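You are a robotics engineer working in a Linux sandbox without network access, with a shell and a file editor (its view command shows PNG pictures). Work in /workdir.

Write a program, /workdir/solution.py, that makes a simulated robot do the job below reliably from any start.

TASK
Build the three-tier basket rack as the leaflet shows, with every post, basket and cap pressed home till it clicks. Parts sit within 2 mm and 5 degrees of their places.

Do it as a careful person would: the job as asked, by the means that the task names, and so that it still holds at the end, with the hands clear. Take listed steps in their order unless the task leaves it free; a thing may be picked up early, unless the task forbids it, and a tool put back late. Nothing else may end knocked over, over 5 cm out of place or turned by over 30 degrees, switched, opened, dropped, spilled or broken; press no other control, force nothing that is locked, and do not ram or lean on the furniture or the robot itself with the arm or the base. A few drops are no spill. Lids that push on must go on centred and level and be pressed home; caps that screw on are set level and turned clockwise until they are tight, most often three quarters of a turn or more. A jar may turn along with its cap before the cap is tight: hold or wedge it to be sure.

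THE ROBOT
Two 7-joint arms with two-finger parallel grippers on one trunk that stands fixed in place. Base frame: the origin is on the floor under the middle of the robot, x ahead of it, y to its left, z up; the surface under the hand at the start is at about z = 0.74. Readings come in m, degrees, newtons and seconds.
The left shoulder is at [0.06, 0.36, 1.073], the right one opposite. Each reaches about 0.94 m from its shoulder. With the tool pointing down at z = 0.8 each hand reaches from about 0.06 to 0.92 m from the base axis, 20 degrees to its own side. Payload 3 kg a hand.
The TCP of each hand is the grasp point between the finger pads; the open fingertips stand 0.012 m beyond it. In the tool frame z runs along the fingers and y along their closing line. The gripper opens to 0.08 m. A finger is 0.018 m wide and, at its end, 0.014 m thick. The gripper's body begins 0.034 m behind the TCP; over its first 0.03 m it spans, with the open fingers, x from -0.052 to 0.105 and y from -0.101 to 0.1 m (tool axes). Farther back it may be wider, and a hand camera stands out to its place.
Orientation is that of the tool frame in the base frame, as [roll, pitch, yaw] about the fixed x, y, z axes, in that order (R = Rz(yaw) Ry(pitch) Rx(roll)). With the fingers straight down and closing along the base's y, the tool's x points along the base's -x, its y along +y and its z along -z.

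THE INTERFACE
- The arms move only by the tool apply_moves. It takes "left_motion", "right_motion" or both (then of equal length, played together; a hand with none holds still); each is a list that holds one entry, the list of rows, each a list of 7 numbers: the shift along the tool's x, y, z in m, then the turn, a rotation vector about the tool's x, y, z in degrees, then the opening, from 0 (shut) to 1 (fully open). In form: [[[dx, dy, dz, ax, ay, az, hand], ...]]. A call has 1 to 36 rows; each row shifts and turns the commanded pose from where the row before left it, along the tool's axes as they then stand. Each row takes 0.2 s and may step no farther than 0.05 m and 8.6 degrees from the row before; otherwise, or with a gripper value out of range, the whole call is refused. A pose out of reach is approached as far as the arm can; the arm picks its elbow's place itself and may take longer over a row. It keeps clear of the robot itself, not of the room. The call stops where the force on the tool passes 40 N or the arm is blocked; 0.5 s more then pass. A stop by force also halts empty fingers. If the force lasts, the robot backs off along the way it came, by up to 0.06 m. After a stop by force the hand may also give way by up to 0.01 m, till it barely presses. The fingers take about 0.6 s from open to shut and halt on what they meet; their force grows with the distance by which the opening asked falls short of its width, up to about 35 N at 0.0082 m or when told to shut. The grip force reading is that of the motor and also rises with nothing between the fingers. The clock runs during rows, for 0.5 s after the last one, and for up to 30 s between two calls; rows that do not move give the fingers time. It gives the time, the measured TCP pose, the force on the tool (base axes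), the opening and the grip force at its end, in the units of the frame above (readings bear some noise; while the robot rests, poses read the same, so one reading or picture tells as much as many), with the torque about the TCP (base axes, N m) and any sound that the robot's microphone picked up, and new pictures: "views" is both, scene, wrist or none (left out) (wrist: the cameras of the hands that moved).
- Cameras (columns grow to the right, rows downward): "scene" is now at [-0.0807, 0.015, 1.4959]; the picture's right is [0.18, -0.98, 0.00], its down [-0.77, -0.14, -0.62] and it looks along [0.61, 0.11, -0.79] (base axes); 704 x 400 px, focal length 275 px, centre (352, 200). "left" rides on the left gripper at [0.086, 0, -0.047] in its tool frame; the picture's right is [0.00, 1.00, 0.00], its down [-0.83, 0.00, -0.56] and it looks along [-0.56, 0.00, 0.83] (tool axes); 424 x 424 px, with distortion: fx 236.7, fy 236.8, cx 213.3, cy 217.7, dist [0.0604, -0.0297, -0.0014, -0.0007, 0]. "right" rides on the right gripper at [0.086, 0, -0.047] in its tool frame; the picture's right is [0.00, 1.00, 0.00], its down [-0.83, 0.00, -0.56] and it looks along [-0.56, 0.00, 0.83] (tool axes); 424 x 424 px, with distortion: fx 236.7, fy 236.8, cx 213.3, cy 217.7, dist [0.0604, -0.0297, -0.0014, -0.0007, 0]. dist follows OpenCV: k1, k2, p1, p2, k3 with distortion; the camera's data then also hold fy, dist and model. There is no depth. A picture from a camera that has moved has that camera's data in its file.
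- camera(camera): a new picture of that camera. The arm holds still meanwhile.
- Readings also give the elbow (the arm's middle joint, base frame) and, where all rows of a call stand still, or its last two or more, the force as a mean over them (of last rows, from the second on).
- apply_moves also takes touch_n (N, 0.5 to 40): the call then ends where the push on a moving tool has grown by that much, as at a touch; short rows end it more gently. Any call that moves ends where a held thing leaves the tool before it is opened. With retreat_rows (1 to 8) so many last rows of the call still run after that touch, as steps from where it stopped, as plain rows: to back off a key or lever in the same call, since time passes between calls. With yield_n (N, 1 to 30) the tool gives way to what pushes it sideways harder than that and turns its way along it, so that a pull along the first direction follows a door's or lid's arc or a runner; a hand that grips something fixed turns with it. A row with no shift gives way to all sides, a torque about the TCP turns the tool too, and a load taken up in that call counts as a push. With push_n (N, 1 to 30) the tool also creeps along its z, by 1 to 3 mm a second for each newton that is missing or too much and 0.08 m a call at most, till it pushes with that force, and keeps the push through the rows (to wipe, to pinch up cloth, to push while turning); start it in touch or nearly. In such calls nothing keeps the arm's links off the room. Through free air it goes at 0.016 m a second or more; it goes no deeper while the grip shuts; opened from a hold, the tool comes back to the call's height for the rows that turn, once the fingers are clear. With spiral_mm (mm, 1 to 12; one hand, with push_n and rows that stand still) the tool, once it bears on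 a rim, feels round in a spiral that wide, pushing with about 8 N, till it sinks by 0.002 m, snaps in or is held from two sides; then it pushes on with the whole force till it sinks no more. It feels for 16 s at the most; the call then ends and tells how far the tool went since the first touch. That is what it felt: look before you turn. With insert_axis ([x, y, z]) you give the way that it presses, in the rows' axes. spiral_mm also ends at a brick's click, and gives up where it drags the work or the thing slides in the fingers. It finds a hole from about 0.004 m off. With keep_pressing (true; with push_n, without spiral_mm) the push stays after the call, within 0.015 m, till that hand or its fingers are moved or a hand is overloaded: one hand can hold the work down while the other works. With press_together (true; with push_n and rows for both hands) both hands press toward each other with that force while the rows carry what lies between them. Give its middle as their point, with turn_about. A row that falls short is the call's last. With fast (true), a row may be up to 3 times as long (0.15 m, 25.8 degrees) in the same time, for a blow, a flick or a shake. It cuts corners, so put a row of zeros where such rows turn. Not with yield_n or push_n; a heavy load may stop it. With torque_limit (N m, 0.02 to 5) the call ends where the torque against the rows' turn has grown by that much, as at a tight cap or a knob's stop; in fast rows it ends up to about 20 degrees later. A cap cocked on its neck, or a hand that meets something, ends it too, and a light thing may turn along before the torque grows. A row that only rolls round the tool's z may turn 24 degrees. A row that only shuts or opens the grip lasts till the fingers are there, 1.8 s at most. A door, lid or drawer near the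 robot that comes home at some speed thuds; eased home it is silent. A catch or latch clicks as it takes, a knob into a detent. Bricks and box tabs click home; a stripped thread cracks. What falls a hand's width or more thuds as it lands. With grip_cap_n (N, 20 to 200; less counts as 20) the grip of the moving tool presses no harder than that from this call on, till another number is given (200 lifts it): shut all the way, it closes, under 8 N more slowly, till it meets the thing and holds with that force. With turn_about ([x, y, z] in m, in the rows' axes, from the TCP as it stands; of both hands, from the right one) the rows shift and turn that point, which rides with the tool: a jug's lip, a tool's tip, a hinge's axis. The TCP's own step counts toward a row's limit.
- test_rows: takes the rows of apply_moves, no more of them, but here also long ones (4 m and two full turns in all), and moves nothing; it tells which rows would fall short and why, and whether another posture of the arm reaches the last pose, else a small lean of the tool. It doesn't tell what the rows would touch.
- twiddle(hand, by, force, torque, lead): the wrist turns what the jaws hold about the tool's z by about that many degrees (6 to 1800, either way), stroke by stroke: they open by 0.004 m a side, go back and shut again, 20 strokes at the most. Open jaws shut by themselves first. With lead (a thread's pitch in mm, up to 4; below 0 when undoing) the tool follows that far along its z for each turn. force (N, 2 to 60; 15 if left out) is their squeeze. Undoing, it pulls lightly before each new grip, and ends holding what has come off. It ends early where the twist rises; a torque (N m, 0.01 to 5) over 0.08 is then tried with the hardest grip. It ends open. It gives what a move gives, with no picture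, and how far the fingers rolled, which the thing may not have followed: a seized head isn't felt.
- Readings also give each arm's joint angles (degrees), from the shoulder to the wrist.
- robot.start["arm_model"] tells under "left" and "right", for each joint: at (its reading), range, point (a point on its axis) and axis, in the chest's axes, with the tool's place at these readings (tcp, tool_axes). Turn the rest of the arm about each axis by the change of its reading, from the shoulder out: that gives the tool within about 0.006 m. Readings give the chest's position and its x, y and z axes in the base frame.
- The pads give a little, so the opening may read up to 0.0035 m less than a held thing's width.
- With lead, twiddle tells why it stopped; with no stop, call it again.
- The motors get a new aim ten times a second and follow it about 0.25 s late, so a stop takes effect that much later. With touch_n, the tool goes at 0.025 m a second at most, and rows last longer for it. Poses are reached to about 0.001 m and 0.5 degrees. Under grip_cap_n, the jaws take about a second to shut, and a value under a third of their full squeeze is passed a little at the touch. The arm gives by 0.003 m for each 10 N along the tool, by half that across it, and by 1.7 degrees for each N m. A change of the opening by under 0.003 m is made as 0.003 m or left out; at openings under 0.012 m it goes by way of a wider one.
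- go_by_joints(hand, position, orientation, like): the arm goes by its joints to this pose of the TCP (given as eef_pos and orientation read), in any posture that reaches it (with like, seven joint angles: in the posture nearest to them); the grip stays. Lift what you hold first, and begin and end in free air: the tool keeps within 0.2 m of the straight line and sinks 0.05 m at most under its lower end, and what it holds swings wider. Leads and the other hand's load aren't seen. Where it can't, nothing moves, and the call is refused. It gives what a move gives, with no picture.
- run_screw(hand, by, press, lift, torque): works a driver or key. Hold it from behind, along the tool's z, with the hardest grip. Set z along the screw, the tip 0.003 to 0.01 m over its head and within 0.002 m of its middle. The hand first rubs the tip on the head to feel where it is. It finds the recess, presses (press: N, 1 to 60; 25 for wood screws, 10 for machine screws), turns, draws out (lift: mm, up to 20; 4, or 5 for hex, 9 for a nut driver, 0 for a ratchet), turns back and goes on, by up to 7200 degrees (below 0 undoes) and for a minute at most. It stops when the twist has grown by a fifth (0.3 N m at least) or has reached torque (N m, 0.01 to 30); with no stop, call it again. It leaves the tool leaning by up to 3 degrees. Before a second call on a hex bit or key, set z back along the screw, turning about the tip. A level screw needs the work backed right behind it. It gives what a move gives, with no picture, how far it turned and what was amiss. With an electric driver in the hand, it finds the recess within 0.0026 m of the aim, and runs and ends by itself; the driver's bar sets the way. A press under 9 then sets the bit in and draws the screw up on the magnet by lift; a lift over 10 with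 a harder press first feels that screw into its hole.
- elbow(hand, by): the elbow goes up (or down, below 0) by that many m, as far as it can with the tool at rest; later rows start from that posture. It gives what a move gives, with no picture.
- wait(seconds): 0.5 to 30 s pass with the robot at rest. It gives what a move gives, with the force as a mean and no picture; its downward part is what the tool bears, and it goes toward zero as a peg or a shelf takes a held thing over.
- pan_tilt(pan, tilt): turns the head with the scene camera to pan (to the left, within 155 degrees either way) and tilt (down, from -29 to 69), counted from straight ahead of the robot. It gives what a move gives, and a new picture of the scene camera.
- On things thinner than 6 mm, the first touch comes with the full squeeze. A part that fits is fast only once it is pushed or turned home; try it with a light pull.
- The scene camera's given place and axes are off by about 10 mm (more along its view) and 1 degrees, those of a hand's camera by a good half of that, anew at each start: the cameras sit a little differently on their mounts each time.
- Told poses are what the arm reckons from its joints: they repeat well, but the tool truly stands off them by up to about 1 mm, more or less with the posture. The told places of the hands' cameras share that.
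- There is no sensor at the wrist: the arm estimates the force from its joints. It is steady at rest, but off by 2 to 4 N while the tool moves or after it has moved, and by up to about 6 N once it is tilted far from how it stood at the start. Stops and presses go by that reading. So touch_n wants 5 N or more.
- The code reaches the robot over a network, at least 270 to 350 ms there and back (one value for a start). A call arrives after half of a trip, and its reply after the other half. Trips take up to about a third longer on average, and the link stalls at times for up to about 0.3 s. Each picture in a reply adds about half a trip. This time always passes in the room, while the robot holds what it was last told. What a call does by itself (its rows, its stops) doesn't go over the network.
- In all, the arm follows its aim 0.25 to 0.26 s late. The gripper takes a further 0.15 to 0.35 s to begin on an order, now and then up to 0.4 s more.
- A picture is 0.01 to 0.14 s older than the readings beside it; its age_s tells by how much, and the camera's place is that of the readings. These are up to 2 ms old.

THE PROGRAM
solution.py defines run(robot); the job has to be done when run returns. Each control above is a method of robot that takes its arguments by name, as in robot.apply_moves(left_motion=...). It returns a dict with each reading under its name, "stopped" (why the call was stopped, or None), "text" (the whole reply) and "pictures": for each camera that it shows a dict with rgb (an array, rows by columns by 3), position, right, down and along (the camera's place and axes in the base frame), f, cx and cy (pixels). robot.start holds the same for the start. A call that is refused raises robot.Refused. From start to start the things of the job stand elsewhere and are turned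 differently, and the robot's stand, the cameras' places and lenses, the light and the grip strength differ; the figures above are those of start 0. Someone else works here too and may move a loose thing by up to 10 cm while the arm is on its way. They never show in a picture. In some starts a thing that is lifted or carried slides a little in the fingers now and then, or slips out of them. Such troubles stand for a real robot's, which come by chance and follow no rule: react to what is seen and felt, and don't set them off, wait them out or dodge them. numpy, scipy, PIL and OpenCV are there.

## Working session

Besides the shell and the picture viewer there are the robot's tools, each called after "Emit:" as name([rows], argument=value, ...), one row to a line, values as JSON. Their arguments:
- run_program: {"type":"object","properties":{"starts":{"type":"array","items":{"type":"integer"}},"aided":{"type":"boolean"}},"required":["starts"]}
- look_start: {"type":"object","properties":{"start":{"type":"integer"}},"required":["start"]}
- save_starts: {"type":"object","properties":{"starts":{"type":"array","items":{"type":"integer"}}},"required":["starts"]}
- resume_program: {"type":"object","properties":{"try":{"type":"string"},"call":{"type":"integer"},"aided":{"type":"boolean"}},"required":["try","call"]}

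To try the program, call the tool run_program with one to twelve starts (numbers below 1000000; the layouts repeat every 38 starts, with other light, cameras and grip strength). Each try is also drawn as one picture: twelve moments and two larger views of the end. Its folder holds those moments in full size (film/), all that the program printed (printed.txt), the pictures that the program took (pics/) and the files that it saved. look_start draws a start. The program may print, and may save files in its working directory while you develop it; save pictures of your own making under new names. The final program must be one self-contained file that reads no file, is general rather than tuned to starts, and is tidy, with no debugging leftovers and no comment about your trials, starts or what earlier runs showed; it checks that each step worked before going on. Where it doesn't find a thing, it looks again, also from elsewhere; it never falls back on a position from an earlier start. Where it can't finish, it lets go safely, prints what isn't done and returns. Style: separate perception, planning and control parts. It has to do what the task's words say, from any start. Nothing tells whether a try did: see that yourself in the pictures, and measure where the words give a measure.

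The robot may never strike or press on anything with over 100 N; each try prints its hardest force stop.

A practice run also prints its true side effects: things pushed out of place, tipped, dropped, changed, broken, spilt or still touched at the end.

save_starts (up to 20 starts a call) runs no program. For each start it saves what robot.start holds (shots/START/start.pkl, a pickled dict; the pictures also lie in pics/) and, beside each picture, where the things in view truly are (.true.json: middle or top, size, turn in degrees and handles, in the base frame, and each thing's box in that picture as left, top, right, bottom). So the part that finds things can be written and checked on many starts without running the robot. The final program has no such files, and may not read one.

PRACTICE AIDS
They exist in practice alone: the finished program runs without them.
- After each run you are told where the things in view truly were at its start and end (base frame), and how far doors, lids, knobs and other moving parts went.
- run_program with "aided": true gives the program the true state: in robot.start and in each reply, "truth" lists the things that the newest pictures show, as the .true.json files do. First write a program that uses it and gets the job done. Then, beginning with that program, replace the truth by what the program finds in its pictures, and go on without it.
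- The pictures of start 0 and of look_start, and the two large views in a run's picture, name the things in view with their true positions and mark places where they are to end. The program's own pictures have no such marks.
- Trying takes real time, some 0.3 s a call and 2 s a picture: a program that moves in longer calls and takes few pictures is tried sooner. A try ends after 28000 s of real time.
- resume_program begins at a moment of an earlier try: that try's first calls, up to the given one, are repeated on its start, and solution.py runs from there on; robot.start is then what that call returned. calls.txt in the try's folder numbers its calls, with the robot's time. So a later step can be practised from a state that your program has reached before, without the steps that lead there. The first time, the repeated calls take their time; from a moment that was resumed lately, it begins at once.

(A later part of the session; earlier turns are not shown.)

```bash
cd /workdir/dev; cat src/13_survey.py
```

```text
# ======================================================================================
# Perception: the whole table
# ======================================================================================

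MAP_LOW, MAP_HIGH, MAP_STEP = np.array([0.15, -0.78]), np.array([1.11, 0.84]), 0.003


def agreement(views, images, z, masks=None):
    """A map, at height z, of what the views' images agree on, and of how well it is seen."""
    grid = plane_grid(MAP_LOW, MAP_HIGH, MAP_STEP, z)
    values, weights = [], []
    for view, image, mask in zip(views, images, masks or [view.clear for view in views]):
        pixels = view.project(grid)
        steepness = unit(view.position - grid)[..., 2]
        weights.append((sample_pixels(mask, pixels) > 0.99) * ramp(steepness, 0.45, 0.85))
        values.append(sample_pixels(image, pixels))
    values, weights = np.array(values), np.array(weights)
    total = weights.sum(0) + 1e-6
    mean = (values * weights).sum(0) / total
    spread = np.sqrt(((values - mean) ** 2 * weights).sum(0) / total)
    return (mean - 0.5 * spread).astype(np.float32), total.astype(np.float32)


def map_point(cell, z):
    return np.r_[MAP_LOW + np.asarray(cell) * MAP_STEP, z]


def map_values(image, points):
    cells = (np.asarray(points)[..., :2] - MAP_LOW) / MAP_STEP
    return sample_pixels(image.astype(np.float32), cells[..., ::-1])


def moved(image, shift):
    """A map moved by a shift in metres."""
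    matrix = np.array([[1, 0, shift[1] / MAP_STEP], [0, 1, shift[0] / MAP_STEP]])
    return cv2.warpAffine(image.astype(np.float32), matrix, image.shape[::-1])


def narrow_features(view, image):
    """What is left of a grey mask without broad areas and without the fringe of blue things."""
    cold = cv2.dilate((blur(view.warmth, 0.8) < -0.11).astype(np.uint8), np.ones((5, 5)))
    broad = cv2.morphologyEx(np.maximum(blur(view.grey, 1.0), cold), cv2.MORPH_OPEN,
                             cv2.getStructuringElement(cv2.MORPH_ELLIPSE, (27, 27)))
    return blur(np.maximum(image - cv2.dilate(broad, np.ones((3, 3))), 0) * (1 - cold), 1.2)


def find_lines(score, length, threshold):
    """Straight bars of a map that stand out from what is beside them: (score, cell, yaw)."""
    yaws, responses = np.arange(0, 180, 4), []
    ridge = blur(score, 0.7) - blur(score, 6)
    for yaw in np.radians(yaws):
        along = np.array([moved(ridge, (step * np.cos(yaw), step * np.sin(yaw)))
                          for step in np.linspace(-length / 2, length / 2, 9)])
        responses.append(along.mean(0) - 0.5 * along.std(0))
    best, turn = np.max(responses, 0), np.argmax(responses, 0)
    return [(best[tuple(cell)], cell, yaws[turn[tuple(cell)]])
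            for cell in peaks(best, int(length / MAP_STEP), threshold)]


def pale_patches(view, z):
    """A mask of what is pale and about as broad as a small part, if it lies at the height z."""
    def opened(image, width):
        radius = int(np.clip(0.42 * width * view.focal[0] / (view.position[2] - z), 1, 50))
        return cv2.morphologyEx(image, cv2.MORPH_OPEN, cv2.getStructuringElement(cv2.MORPH_ELLIPSE, (2 * radius + 1,) * 2))

    pale = opened(blur(view.pale, 0.6), 0.009)
    return pale - opened(pale, 0.075)


def convex_cover(mask, least_cells=400):
    """The convex hull of a mask's sizeable patches."""
    labels, _ = ndimage.label(ndimage.binary_opening(mask, np.ones((3, 3))))
    cells = np.argwhere((labels > 0) & (np.bincount(labels.ravel())[labels] > least_cells))
    cover = np.zeros(mask.shape, np.uint8)
    if len(cells):
        cv2.fillConvexPoly(cover, cv2.convexHull(cells[:, ::-1].astype(np.int32)), 1)
    return cover > 0


def masks_without(views, parts):
    bodies = [body for part in parts for body in part.bodies()]
    return [view.clear * (1 - cv2.dilate(view.silhouette(*bodies), np.ones((5, 5)))) for view in views]


def find_spots(views, world):
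    """Where pale things lie that are not known parts, the surest first."""
    grid = plane_grid(MAP_LOW, MAP_HIGH, MAP_STEP, world.table)
    grid[..., 2] = world.ground(grid)
    middles = grid + 0.012 * UP
    known = [part for part in world.loose + world.rack_parts() if part.kind not in COLOURS]
    seen = np.array([(view.sample(mask, middles) > 0.99) & (unit(view.position - middles)[..., 2] > 0.55)
                     for view, mask in zip(views, masks_without(views, known))])
    votes = -np.sort(-(seen * [view.sample(pale_patches(view, world.table), middles) for view in views]), axis=0)
    better_half = np.maximum((seen.sum(0) + 1) // 2, 2)
    score = blur(np.take_along_axis(votes.cumsum(0), better_half[None] - 1, 0)[0] / better_half, 1.0)
    log('   spots', [round(float(score[tuple(c)]), 2) for c in peaks(score, 11, 0.3) if world.within_bounds(grid[tuple(c)])])  #DBG
    return [spot for spot in grid[tuple(peaks(score, 11, 0.42).T)] if world.within_bounds(spot)]


class Survey:
    """What pictures from high above show on the table."""

    def __init__(self, views, table):
        self.views, self.table = views, table
        self.masks = [view.clear for view in views]
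        self.wood, _ = agreement(views, [view.wood for view in views], table)
        self.on_table = blur((self.wood > 0.4).astype(np.float32), 0.015 / MAP_STEP) > 0.3
        self.grey = [narrow_features(view, view.grey) for view in views]
        self.pale = [narrow_features(view, view.pale) for view in views]

    def layer(self, images, z):
        score, seen = agreement(self.views, images, z, self.masks)
        return score * ramp(seen, 0.3, 1.5) * self.on_table

    def set_aside(self, parts):
        """Leaves known parts out of the searches that follow."""
        self.masks = masks_without(self.views, parts)

    def post_map(self):
        base = self.table + BOARD_HEIGHT
        layers = [self.layer(self.grey, base + height) for height in (0.025, 0.045, 0.065, 0.084)]
        above = self.layer(self.grey, base + 0.125)
        return (np.mean(layers, 0) + np.min(layers, 0)) / 2 - 0.5 * np.maximum(above, 0)

    def boards(self):
        """The two boards, each known by its row of posts and the divider in front of it."""
        posts = blur(self.post_map(), 1.0)
        plates = blur(self.layer(self.grey, self.table + BOARD_HEIGHT + 0.03), 1.0)
        marks = [(posts, point) for point in BOARD_POSTS] + \
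                [(plates * 0.3, (0, y, 0)) for y in np.linspace(-0.045, 0.045, 5)]
        yaws = np.arange(-30, 31, 1.5)
        scores = np.array([sum(moved(image, -transform(level_frame((0, 0, 0), yaw), point))
                               for image, point in marks) for yaw in yaws])
        return [level_frame(map_point(cell, self.table + BOARD_HEIGHT), yaws[scores[:, cell[0], cell[1]].argmax()])
                for cell in peaks(scores.max(0), int(0.6 / MAP_STEP), 1.2)[:2]]

    def standing_posts(self):
        score = self.post_map()
        fits = [best_shift(self.views, 'post', frame(map_point(cell, self.table + BOARD_HEIGHT)), 0.004, 0.002, 0.025)
                for cell in peaks(score, 17, 0.25)]
        log('   posts', [round(float(fit[0]), 2) for fit in fits])  #DBG
        return [pose for quality, pose in fits if quality > 0.46]

    def standing_dividers(self):
        score = self.layer(self.pale, self.table + BOARD_HEIGHT + DIVIDER_SHOULDER - 0.005)
        return [level_frame(map_point(cell, self.table), yaw) for _, cell, yaw in find_lines(score, 0.1, 0.1)]

    def front_edge(self, y):
        """The x at which the table begins, around this y."""
        column = int((y - MAP_LOW[1]) / MAP_STEP)
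        woody = np.median(self.wood[:, max(column - 50, 0):column + 50], axis=1) > 0.6
        return MAP_LOW[0] + MAP_STEP * np.argmax(ndimage.binary_opening(woody, np.ones(8)))

    def scenery(self, nearest_x, baskets):
        """Points on the sides of the big things at the back: the white leaflet and the blue tub."""
        masks = masks_without(self.views, baskets)
        at_the_back = plane_grid(MAP_LOW, MAP_HIGH, MAP_STEP)[..., 0] > nearest_x
        white, _ = agreement(self.views, [view.pale for view in self.views], self.table, masks)
        leaflet = ndimage.binary_opening(blur(white, 2) > 0.5, np.ones((9, 9)))
        blue = [view.coloured('blue').astype(np.float32) for view in self.views]
        foot, rim = (convex_cover((agreement(self.views, blue, z, masks)[0] > 0.4) & at_the_back)
                     for z in (self.table, self.table + TUB_HEIGHT))
        tub = rim & ndimage.binary_dilation(foot, iterations=5)
        return np.vstack([self.sides(leaflet & at_the_back, LEAFLET_HEIGHT), self.sides(tub, TUB_HEIGHT)])

    def sides(self, region, height):
        border = np.argwhere(region & ~ndimage.binary_erosion(region)) * MAP_STEP + MAP_LOW
        border = border[np.unique(np.round(border / 0.012), axis=0, return_index=True)[1]]
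        return np.vstack([np.column_stack([border, np.full(len(border), z)])
                          for z in self.table + np.arange(height, 0, -0.025)])


def rough_basket(views, colour, table):
    found = [item for view in views for item in basket_outlines(view, colour, table + FOOT_HEIGHT)]
    return max(found, key=lambda item: item[0])[1] if found else None


def read_table(views, world):
    """Renews all that the world knows about the things beside the rack."""
    if world.tiers:
        top = rough_basket(views, COLOURS[world.tiers - 1], world.floor_height() - FOOT_HEIGHT)
        if top is not None and not is_near(turned_like(top, world.rack), world.rack, 0.018, 6):
            world.rack = turned_like(top, world.rack)
    survey = Survey(views, world.table)
    survey.set_aside(world.rack_parts())
    baskets = [Part(colour, rough_basket(views, colour, world.table)) for colour in COLOURS[world.tiers:]]
    world.loose = [basket for basket in baskets if basket.pose is not None]
    if not world.boards:
        world.boards = survey.boards()
        if len(world.boards) < 2:
            world.boards = []
            return
        world.front_edge = survey.front_edge(world.middle[1])
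        world.scenery = survey.scenery(world.middle[0] + 0.19, world.loose)
        grid = plane_grid(MAP_LOW, MAP_HIGH, MAP_STEP, world.table)
        world.bare = np.any([survey.wood > 0.5] + [footprint_distance(basket.pose, grid) < 0.04
                                                   for basket in world.loose], 0)

    def standing(kind, poses):
        parts = [Part(kind, at_height(pose, world.ground(pose[:3, 3]))) for pose in poses]
        doubted = np.array([part.middle for part in world.doubted if part.kind == kind]).reshape(-1, 3)
        return [part for part in parts if world.within_bounds(part.middle)
                and np.linalg.norm(doubted - part.middle, axis=1).min(initial=1.0) > 0.015
                ][:world.left_to_do().count(kind)]

    world.loose += standing('post', survey.standing_posts()) + standing('divider', survey.standing_dividers())
    world.spots = find_spots(views, world)


def refine_baskets(world, views, spot):
    """Makes the poses of the loose baskets near a spot exact, as far as the views show them."""
    for basket, view in itertools.product(world.loose, views):
        if basket.kind in COLOURS and not basket.inspected and footprint_distance(basket.pose, spot) < 0.1:
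            sighting = sight_basket(view, basket.kind, basket.pose)
            if sighting and is_near(sighting.pose, basket.pose, 0.025, 10):
                log('   refined', basket.kind, fmt(basket.pose), fmt(sighting.pose))  #DBG
                basket.pose, basket.inspected = sighting.pose, True


def sight_spot(world, views, spot):
    """The part that views from close by show at a spot, or None."""
    surfaces = {round(float(world.ground(spot, margin)), 4) for margin in (0.02, -0.02)}
    fits = [(*(fit_cap(views, spot, surfaces) if kind == 'cap' else fit_fallen(views, kind, spot, surfaces)), kind)
            for kind in world.missing()]
    quality, pose, kind = max(fits, key=lambda fit: fit[0])
    part = Part(kind, pose, inspected=True)
    return part if quality > 0.95 and not world.known_at(part.middle) else None


def sight_loose(part, view):
    """The exact pose of a loose part from a view close to it, or None."""
    if part.kind in COLOURS:
        close = view.tool[2, 3] < part.pose[2, 3] + 0.06
        sighting = search_basket(view, part.kind, part.pose, faith=CLOSE_FAITH * close)
        return sighting and sighting.pose
    if part.kind == 'post' and tilt_of(part.pose) < 2.5:
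        return sight_post([view], part.pose)
    if part.kind == 'divider' and tilt_of(part.pose) < 15:
        return follow_divider(view, part.pose) if part.inspected else sight_divider([view], part.pose)
    return follow(view, part.kind, part.pose)


def sight_rack(world, view, faith=8):
    """The pose of the rack's top basket as the view shows it, or None."""
    guess = at_height(world.rack, world.floor_height())
    sighting = search_basket(view, COLOURS[world.tiers - 1], guess, True, faith)
    return sighting.pose if sighting and abs(sighting.pose[2, 3] - guess[2, 3]) < 0.01 else None


def at_known_height(view, pose, z):
    """A pose that was seen in the view, moved along the view's axis, where it is least sure."""
    along = view.camera[:3, 2]
    return shifted(pose, along * (z - pose[2, 3]) / along[2])


def sight_load(view, load):
    """The pose of a held part in the tool frame, or None."""
    if load.kind in COLOURS:
        sighting = sight_basket(view, load.kind, view.tool @ load.pose, faith=CLOSE_FAITH)
        return sighting and inverse(view.tool) @ sighting.pose
    return sight_held(view, load.kind, load.pose)
```

```bash
cd /workdir; ls runs | tail -5; head -c 1500 runs/037_*/printed.txt; echo; cat dev/inject.py; cat dev/digest.py | head -40
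```

```text
036_start139
036_start145
036_start148
037_start118
038_start4
[52.2, 20.9, 25.2, 123.9, -14.7, 38.0, 107.5] [0.144, 0.1939, 1.3422] (182.9 -191.1 880.7 | -180.0 0.2 -160.1)
{'stopped': None, 'text': 'left hand would fall short: row 4, 5 (row 4: the arm would meet the other arm; short by 0.029 m and 1.0 degrees; another posture of the arm reaches the last pose)', 'left hand would fall short': 'row 4, 5 (row 4: the arm would meet the other arm; short by 0.029 m and 1.0 degrees; another posture of the arm reaches the last pose)'}
(182.7 -191.0 909.6 | 179.9 0.2 -160.0) (183.2 -191.6 909.2 | -180.0 0.2 -160.1) [51.2, 17.6, 26.5, 123.5, -12.2, 41.3, 105.8] [0.1349, 0.2079, 1.352] None
(182.7 -191.0 938.4 | 179.9 0.2 -160.0) (182.8 -191.6 938.3 | -180.0 0.2 -160.1) [50.5, 14.4, 27.6, 122.8, -9.7, 44.8, 104.1] [0.1259, 0.221, 1.361] None
(182.7 -191.0 967.1 | 179.9 0.2 -160.0) (183.1 -191.2 965.1 | -180.0 0.2 -160.1) [49.9, 11.6, 28.3, 121.9, -7.6, 48.1, 102.7] [0.1172, 0.2319, 1.3681] None
(200.5 -182.8 988.6 | 179.9 0.2 -160.8) (183.0 -191.2 964.9 | -180.0 0.2 -160.1) [49.9, 11.6, 28.3, 121.9, -7.7, 48.1, 102.7] [0.1172, 0.2319, 1.3681] None
taken

HAZARD, DROP_MOST, STOP_AT = {'blue': .03, 'pink': .06, 'yellow': .06, 'post': .006}, {'blue': 1, 'pink': 2, 'yellow': 2, 'post': 2}, 'cap'
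class Dropper:
    """Practice only: lets a carried part go at a random row of a free move."""
    def __init__(s, robot): s.robot = robot; s.arm = None; s.n = collections.Counter(); s.rng = np.random.default_rng(int(robot.start['pictures']['left']['rgb'].sum()) % 100000)
    def __getattr__(s, k): return getattr(s.robot, k)
    def apply_moves(s, **k):
        key = next(x for x in k if x.endswith('_motion')); rows = k[key][0]; load = s.arm and s.arm.load
        if not load or s.n[load.kind] >= DROP_MOST.get(load.kind, 0): return s.robot.apply_moves(**k)
        hits = [i for i, r in enumerate(rows) if np.linalg.norm(r[:3]) + np.linalg.norm(r[3:6]) / 200 > .015 and s.rng.random() < HAZARD[load.kind]]
        if not hits: return s.robot.apply_moves(**k)
        at = max(0, hits[0] - 2); rows = rows[:at + 4]; s.n[load.kind] += 1
        for r in rows[at:]: r[6] = s.arm.held_gap / .08 + (.2 if load.kind in COLOURS else .1)
        s.robot.apply_moves(**{key: [rows]}); s.robot.apply_moves(**{key: [[[0] * 6 + rows[-1][6:]] * 4]}); r = s.robot.apply_moves(**{key: [[[0] * 7] * 3]})
        log('INJECT', load.kind, np.round(r[key[:-7] + '_eef_pos'], 3)); r['stopped'] = 'injected drop'; return r
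_move, _run, _step = Arm.move, run, Builder.next_step
def move(self, *a, **k):
    self.robot.arm = self
    try: _move(self, *a, **k)
    finally: self.robot.arm = None
def step(self):
    if STOP_AT and self.world.next_kind() == STOP_AT: raise self.arms['left'].robot.Refused('stop')
    _step(self)
Arm.move, Builder.next_step = move, step
def run(robot): _run(Dropper(robot))
import sys,glob,re
for d in sorted(x for p in sys.argv[1:] for x in glob.glob(f'/workdir/runs/{p}*')):
    T=[l[14:].strip().rstrip('.') for l in open(d+'/printed.txt') if l.startswith('Trying')]; out=[]; k=0; on=False
    for l in open(d+'/log.txt'):
        t=l[:5].strip(); s=l[6:].strip()
        if s.startswith('INJECT'): out.append(f"\n {t} DROP{re.sub(' +',' ',s[7:])}"); on=True
        elif 'held thing left' in s: out.append(f'\n {t} REAL'); on=True
        elif s=='TROUBLE':
            if 'slipped' not in T[k] or not on: out.append(f'!{t}:'+T[k].replace('the ','')[:28]); on=True
            k+=1
        elif not on: continue
        elif s.startswith('spot ') and ('None' in s or 'cap' not in s or abs(float(s.split('|')[1].split()[0]))+abs(float(s.split('|')[1].split()[1]))>20): out.append('-' if 'None' in s else s.split("'")[1]+'@'+','.join(str(round(float(x))) for x in s.split("'")[3][1:].split()[:3]))
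        elif s.startswith('grasp'): out.append('g:'+s.split()[1][0]+s.split()[2][0])
        elif s.startswith('put aside'): out.append('aside')
        elif s.startswith('hand over'): out.append('HO')
        elif s.startswith(('shift','roll')): out.append(s.split()[0].upper())
        elif 'snap' in s: out.append('SNAP'); on=False
    s=' '.join(out); s=re.sub(r'((?:g:\w\w aside ){2})(?:g:\w\w aside )+',r'\1... ',s); print(d.split('/')[-1],'\n'.join(x[:230] for x in s.split('\n')))
```

```bash
cd /workdir/dev; cat src/12_parts.py
```

```text
# ======================================================================================
# Perception: posts, caps and dividers from close by
# ======================================================================================

def outline(view, kind, pose, lowest=-1.0):
    """Visible points of a part's silhouette in its own frame, and their normals in the picture.

    Points below the height `lowest` on the part are left out, as a holder may hide them.
    """
    hulls = []
    for body in BODIES[kind]:
        pixels = view.project(transform(pose, body))
        order = cv2.convexHull(pixels.astype(np.float32), returnPoints=False).ravel()
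        sides = np.roll(pixels[order], -1, 0) - pixels[order]
        hulls.append((body[order], pixels[order], sides, unit(sides[:, ::-1] * [1, -1] + 1e-9)))
    anchors, normals = [], []
    for number, (corners, pixels, sides, outward) in enumerate(hulls):
        along = np.r_[0, np.cumsum(np.linalg.norm(sides, axis=1))]
        places = np.interp(np.linspace(0, along[-1], int(np.clip(along[-1] / 2, 8, 150)), endpoint=False),
                           along, np.arange(len(along)))
        side, part = places.astype(int), (places % 1)[:, None]
        points = corners[side] * (1 - part) + np.roll(corners, -1, 0)[side] * part
        beside = view.project(transform(pose, points)) + 1.5 * outward[side]
        _, others, _, walls = hulls[1 - number]
        free = ((beside[:, None] - others) * walls).sum(2).max(1) > 0
        free &= (points[:, 2] >= lowest) & (sample_pixels(view.clear, beside) > 0.99)
        anchors.append(points[free])
        normals.append(outward[side][free])
    return np.vstack(anchors), np.vstack(normals)


def contrast(views, kind, pose, shifts=((0, 0, 0),), lowest=-1.0, depths=None):
    """How much greyer the silhouette is inside than outside, for each shift of the part."""
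    scores, depths = [], depths or ((0.8, 1.6) if kind == 'divider' else (1.5, 3.0))
    for view in views:
        anchors, normals = outline(view, kind, pose, lowest)
        if len(anchors) > 10:
            pixels = view.project(transform(pose, anchors) + np.asarray(shifts)[:, None])
            scores.append(np.mean([sample_pixels(view.grey, pixels - depth * normals)
                                   - sample_pixels(view.grey, pixels + (depth + 0.5) * normals)
                                   for depth in depths], axis=(0, 2)))
    return np.mean(scores, 0) if scores else np.zeros(len(shifts))


def best_shift(views, kind, pose, reach, step, lowest=-1.0):
    """The level shift of the pose that suits the pictures best, as (contrast, pose)."""
    shifts = plane_grid((-reach, -reach), (reach, reach), step).reshape(-1, 3)
    scores = contrast(views, kind, pose, shifts, lowest)
    return scores.max(), shifted(pose, shifts[scores.argmax()])


def change_across(view, pixels, step):
    """How much the colour differs between a step before and a step beyond each pixel."""
    return np.linalg.norm(sample_pixels(view.colour, pixels + step) - sample_pixels(view.colour, pixels - step), axis=-1)


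def end_of_grey(view, pixels, normals):
    """How surely grey ends at these pixels: the sign of a part that rests on wood."""
    return np.maximum(sample_pixels(view.grey, pixels - 2 * normals) - sample_pixels(view.grey, pixels + 2 * normals), 0)


def end_of_smooth(view, pixels, normals):
    """How surely a smooth area ends at these pixels: the sign of a part against any background."""
    inside = change_across(view, pixels - 3.2 * normals, 0.7 * normals)
    return ramp(change_across(view, pixels, normals) - 1.5 * inside, 0, 0.12)


def nearest_edges(view, pixels, normals, reach, sign):
    """Along each normal, the pixel of the sharpest edge that shows the sign, and how sure it is."""
    steps = np.arange(-reach, reach + 0.1, 0.5)
    lines = pixels[:, None] + steps[:, None] * normals[:, None]
    shown = sign(view, lines, normals[:, None])
    strength = (change_across(view, lines, 0.5 * normals[:, None]) * shown).astype(float) ** 4 + 1e-20
    peak = strength.argmax(1)
    strength *= np.abs(np.arange(len(steps)) - peak[:, None]) <= 3
    offsets = strength @ steps / strength.sum(1)
    return pixels + offsets[:, None] * normals, ramp(shown[np.arange(len(peak)), peak], 0.1, 0.5)


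def fit_outline(views, kind, prior, doubts, start=None, hinge=None, lowest=-1.0, reaches=(4, 3, 2),
                sign=end_of_grey):
    """Draws a part's silhouette onto the edges in the pictures.

    `doubts` are the prior's standard deviations: three shifts, and three turns in degrees, in the
    frame `hinge` (the part's middle if left out). Returns the pose and the share of it that fits.
    """
    hinge = prior @ frame(MIDDLES[kind]) if hinge is None else hinge
    scale = np.r_[doubts[:3], np.radians(doubts[3:])]

    def place(values):
        return hinge @ frame(*np.split(values[:6] * scale, 2)) @ inverse(hinge) @ prior

    offset = inverse(hinge) @ (prior if start is None else start) @ inverse(prior) @ hinge
    values = np.r_[np.r_[offset[:3, 3], Rotation.from_matrix(offset[:3, :3]).as_rotvec()] / scale, 0]
    for reach in reaches:
        pose, matches = place(values), []
        for view in views:
            anchors, normals = outline(view, kind, pose, lowest)
            if len(anchors) > 10:
                edges, sure = nearest_edges(view, view.project(transform(pose, anchors)), normals, reach, sign)
                matches.append((view, anchors, normals, edges, sure))
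        if not matches:
            return pose, 0.0

        def misses(values):
            return np.concatenate([((view.project(transform(place(values), anchors)) - edges)
                                    * normals).sum(1) + 0.5 * values[6]
                                   for view, anchors, normals, edges, _ in matches])

        sure = np.concatenate([match[4] for match in matches])
        miss = misses(values)
        slopes = np.column_stack([misses(values + 0.01 * step) - miss for step in np.eye(7)]) / 0.01
        change = np.zeros(7)
        for _ in range(6):
            weighted = slopes.T * (0.7 * sure / (1 + ((miss + slopes @ change) / (0.25 * reach)) ** 2))
            change = -np.linalg.solve(weighted @ slopes + np.eye(7), weighted @ miss + values)
        values = values + change
    return place(values), float(np.mean((np.abs(misses(values)) < 1.0) * (sure > 0.3)))


def sight_post(views, guess):
    """The exact pose of a post that stands near the guess, or None."""
    score, start = best_shift(views, 'post', guess, 0.016, 0.001, lowest=0.025)
    for sign, enough in ((end_of_grey, 0.55), (end_of_smooth, 0.44)):
        pose, share = fit_outline(views, 'post', start, (0.003, 0.003, 0.0003, 0.7, 0.7, 0.01), lowest=0.025, sign=sign)
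        if score > 0.25 and share > enough:
            return pose
    return None


def sight_divider(views, guess):
    """The exact pose of a divider that stands near the guess, or None."""
    _, pose = max((best_shift(views, 'divider', guess @ frame(rotvec=np.radians(turn) * UP),
                              0.012, 0.0015, lowest=0.018) for turn in range(-6, 7, 3)),
                  key=lambda item: item[0])
    pose, share = fit_outline(views, 'divider', pose, (0.003, 0.003, 0.0005, 2, 0.5, 3), lowest=0.018)
    return pose if share > 0.45 else None


def resting_axes():
    """The directions that the axis of a cap at rest can have."""
    tilts, turns = np.radians([69, 90, 134]), np.radians(np.arange(0, 360, 20))
    return [UP, -UP] + [np.array([np.sin(t) * np.cos(a), np.sin(t) * np.sin(a), np.cos(t)])
                        for t in tilts for a in turns]


def centred(kind, middle, axis):
    return axis_frame(middle, axis) @ frame(-MIDDLES[kind])


def end_for_end(post):
    return post @ frame(POST_LENGTH * UP, (np.pi, 0, 0))


def fit_cap(views, spot, surfaces):
    """The best fit of a cap that rests on one of the surfaces near the spot: (quality, pose)."""
    level, tilted = [], []
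    for surface in surfaces:
        upright = frame(np.r_[spot[:2], surface])
        middle = transform(best_shift(views, 'cap', upright, 0.018, 0.0015)[1], MIDDLES['cap'])
        for kind, axis in [('cap in ring', UP)] + [('cap', axis) for axis in resting_axes()]:
            choice = (*best_shift(views, kind, centred(kind, middle, axis), 0.004, 0.001), kind)
            (level if abs(axis[2]) > 0.99 else tilted).append(choice)
    fits = []
    for _, pose, kind in level + sorted(tilted, key=lambda choice: -choice[0])[:5]:
        turn = 1.5 if abs(pose[2, 2]) > 0.99 else 5
        pose, share = fit_outline(views, kind, pose, (0.001, 0.001, 0.001, turn, turn, 0.01), reaches=(3, 2))
        fits.append((share + contrast(views, kind, pose)[0] + 0.13 * (tilt_of(pose) < 15), pose))
    log('   cap fits', [(round(float(q), 2), round(tilt_of(p)), round(float(p[2, 3]), 4)) for q, p in fits])  #DBG
    return max(fits, key=lambda fit: fit[0])


def fallen_poses(kind, spot):
    """The ways in which a dropped post or divider can come to rest with its middle over a spot."""
    if kind == 'post':
        tilts, turns, half_thickness = (90, 78, 102, 65, 115), range(0, 180, 6), POST_RADIUS
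    else:
        tilts, turns, half_thickness = (90,), range(0, 360, 6), 0.001
    lying = [level_frame(spot + half_thickness * UP, turn) @ frame(rotvec=(np.radians(tilt), 0, 0))
             for tilt in tilts for turn in turns]
    return [shifted(pose @ frame(-MIDDLES[kind]), abs(pose[2, 2]) * MIDDLES[kind]) for pose in lying] + \
        [frame(spot)] * (kind == 'post')


def fit_fallen(views, kind, spot, surfaces):
    """The best fit of a dropped post or divider that covers the spot: (quality, pose)."""
    choices = []
    for surface in surfaces:
        for pose in fallen_poses(kind, np.r_[spot[:2], surface]):
            shifts = (spot - transform(pose, POINTS[kind])) * [1, 1, 0]
            scores = contrast(views, kind, pose, shifts, depths=(6,))
            choices.append((scores.max(), shifted(pose, shifts[scores.argmax()])))
    starts = [pose for _, pose in sorted(choices, key=lambda choice: -choice[0])[:4]]
    if kind == 'post':
        starts += [end_for_end(pose) for pose in starts if tilt_of(pose) > 45]
    doubts = (0.004, 0.004, 0.004, 5, 5, 0.01 if kind == 'post' else 5)
    fits = [fit_outline(views, kind, pose, doubts, reaches=(8, 5, 3, 2, 2)) for pose in starts]
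    fits = [(share + contrast(views, kind, pose)[0], pose) for pose, share in fits]
    log('   fallen fits', kind, [(round(float(q), 2), round(tilt_of(p)), round(np.degrees(np.arctan2(p[1, 2], p[0, 2])))) for q, p in fits])  #DBG
    return max(fits, key=lambda fit: fit[0])


def follow(view, kind, pose):
    """The pose of a resting part after a small shift, or None if it is no longer there."""
    _, start = best_shift([view], kind, pose, 0.006, 0.001)
    pose, share = fit_outline([view], kind, start, (0.001, 0.001, 0.0004, 1, 1, 0.01), reaches=(3, 2))
    log('   follow', round(share, 2), fmt(pose))  #DBG
    return pose if share > 0.4 else None


def move_grid(**reaches):
    """All moves (three shifts, three turns in degrees) within (reach, step) on the named axes."""
    ranges = [reaches.get(axis, (0, 1)) for axis in ('x', 'y', 'z', 'roll', 'pitch', 'yaw')]
    return np.array(list(itertools.product(*(np.arange(-reach, reach + step / 2, step) for reach, step in ranges))))


def best_move(view, kind, pose, hinge, moves, doubts):
    """Of small moves in the frame `hinge`, the pose with the clearest outline."""
    anchors, normals = outline(view, kind, pose)
    if len(anchors) < 10:
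        return pose
    turns = Rotation.from_rotvec(moves[:, 3:], degrees=True).as_matrix()
    points = transform(inverse(hinge) @ pose, anchors) @ turns.transpose(0, 2, 1) + moves[:, None, :3]
    pixels = view.project(transform(hinge, points))
    telling = (pixels * normals).sum(2).std(0) + 1e-6
    clearness = end_of_smooth(view, pixels, normals) @ telling / telling.sum()
    best = moves[np.argmax(clearness - 0.015 * np.log1p(((moves / doubts) ** 2).sum(1)))]
    return hinge @ frame(best[:3], np.radians(best[3:])) @ inverse(hinge) @ pose


def follow_divider(view, pose):
    """The pose of a divider that is seen edge on, after a small shift across it, or None."""
    doubts = np.array([0.0001, 0.001, 0.0001, 0.3, 0.05, 1])
    start = best_move(view, 'divider', pose, pose @ frame(MIDDLES['divider']),
                      move_grid(y=(0.006, 0.0005), yaw=(3, 0.5)), doubts)
    pose, share = fit_outline([view], 'divider', start, doubts, lowest=0.018, reaches=(2, 2), sign=end_of_smooth)
    log('   follow', round(share, 2), fmt(pose))  #DBG
    return pose if share > 0.5 else None


def post_slide(view, held):
    """How far a post that hangs in the fingers has slid down, by the dark bore in its top."""
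    shifts = move_grid(y=(0.004, 0.0005), z=(0.013, 0.0005))[:, :3] + 0.007 * UP
    bore = transform(held, rings([(0.0072, POST_LENGTH + 0.0007)], 32))
    pixels = view.project(transform(view.tool, bore + shifts[:, None]))
    outward = unit(pixels - pixels.mean(1, keepdims=True))
    light = np.log(view.light + 10)
    edge = sample_pixels(light, pixels + 1.2 * outward) - sample_pixels(light, pixels - 2 * outward)
    scores = np.clip(edge, -0.3, 0.3).mean(1)
    return shifts[scores.argmax(), 2] if scores.max() > 0.17 else 0.0


def cap_slide(view, held, hinge):
    """How far a cap has slid toward the fingertips, by its outline."""
    moves = move_grid(x=(0.003, 0.001), y=(0.004, 0.0005), z=(0.006, 0.001)) + [0, 0, 0.004, 0, 0, 0]
    pose = best_move(view, 'cap', view.tool @ held, hinge, moves, np.array([0.0005, 0.002, 0.002, 1, 1, 1]))
    return (inverse(view.tool) @ pose - held)[2, 3]


def sight_held(view, kind, held):
    """A post's, cap's or divider's pose in the tool frame, starting from the expected one, or None.

    One picture hardly shows how deep the part hangs, so that is kept unless it has clearly slid.
    """
    hinge = view.tool @ frame((0, 0, 0.003))
    if kind == 'divider':
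        doubts = np.array([0.0001, 0.0012, 0.0001, 0.5, 0.05, 0.4])
        searches = [move_grid(y=(0.003, 0.0004), roll=(1.5, 0.3)), move_grid(y=(0.001, 0.00025), yaw=(1.5, 0.3))]
    else:
        slide = cap_slide(view, held, hinge) if kind == 'cap' else post_slide(view, held) * (held[2, 2] < -0.9)
        log('   slide', round(slide * 1e3, 1))  #DBG
        held = shifted(held, slide * UP) if slide > 0.0027 else held
        doubts = np.array([0.001, 0.0012, 0.0001, 0.5, 0.8, 0.01])
        across = move_grid(y=(0.0048, 0.0004), roll=(1.5, 0.3))
        searches = [across, move_grid(x=(0.005, 0.0005), pitch=(10, 0.5)), across]
    expected = pose = view.tool @ held
    for moves in searches:
        pose = best_move(view, kind, pose, hinge, moves, doubts)
    prior = pose if difference(expected, pose)[0] > 0.004 else expected
    pose, share = fit_outline([view], kind, prior, doubts, pose, hinge, reaches=(2, 2, 1.5), sign=end_of_smooth)
    log('   held', round(share, 2), fmt(held), '->', fmt(inverse(view.tool) @ pose))  #DBG
    return inverse(view.tool) @ pose if share > 0.4 else None
```

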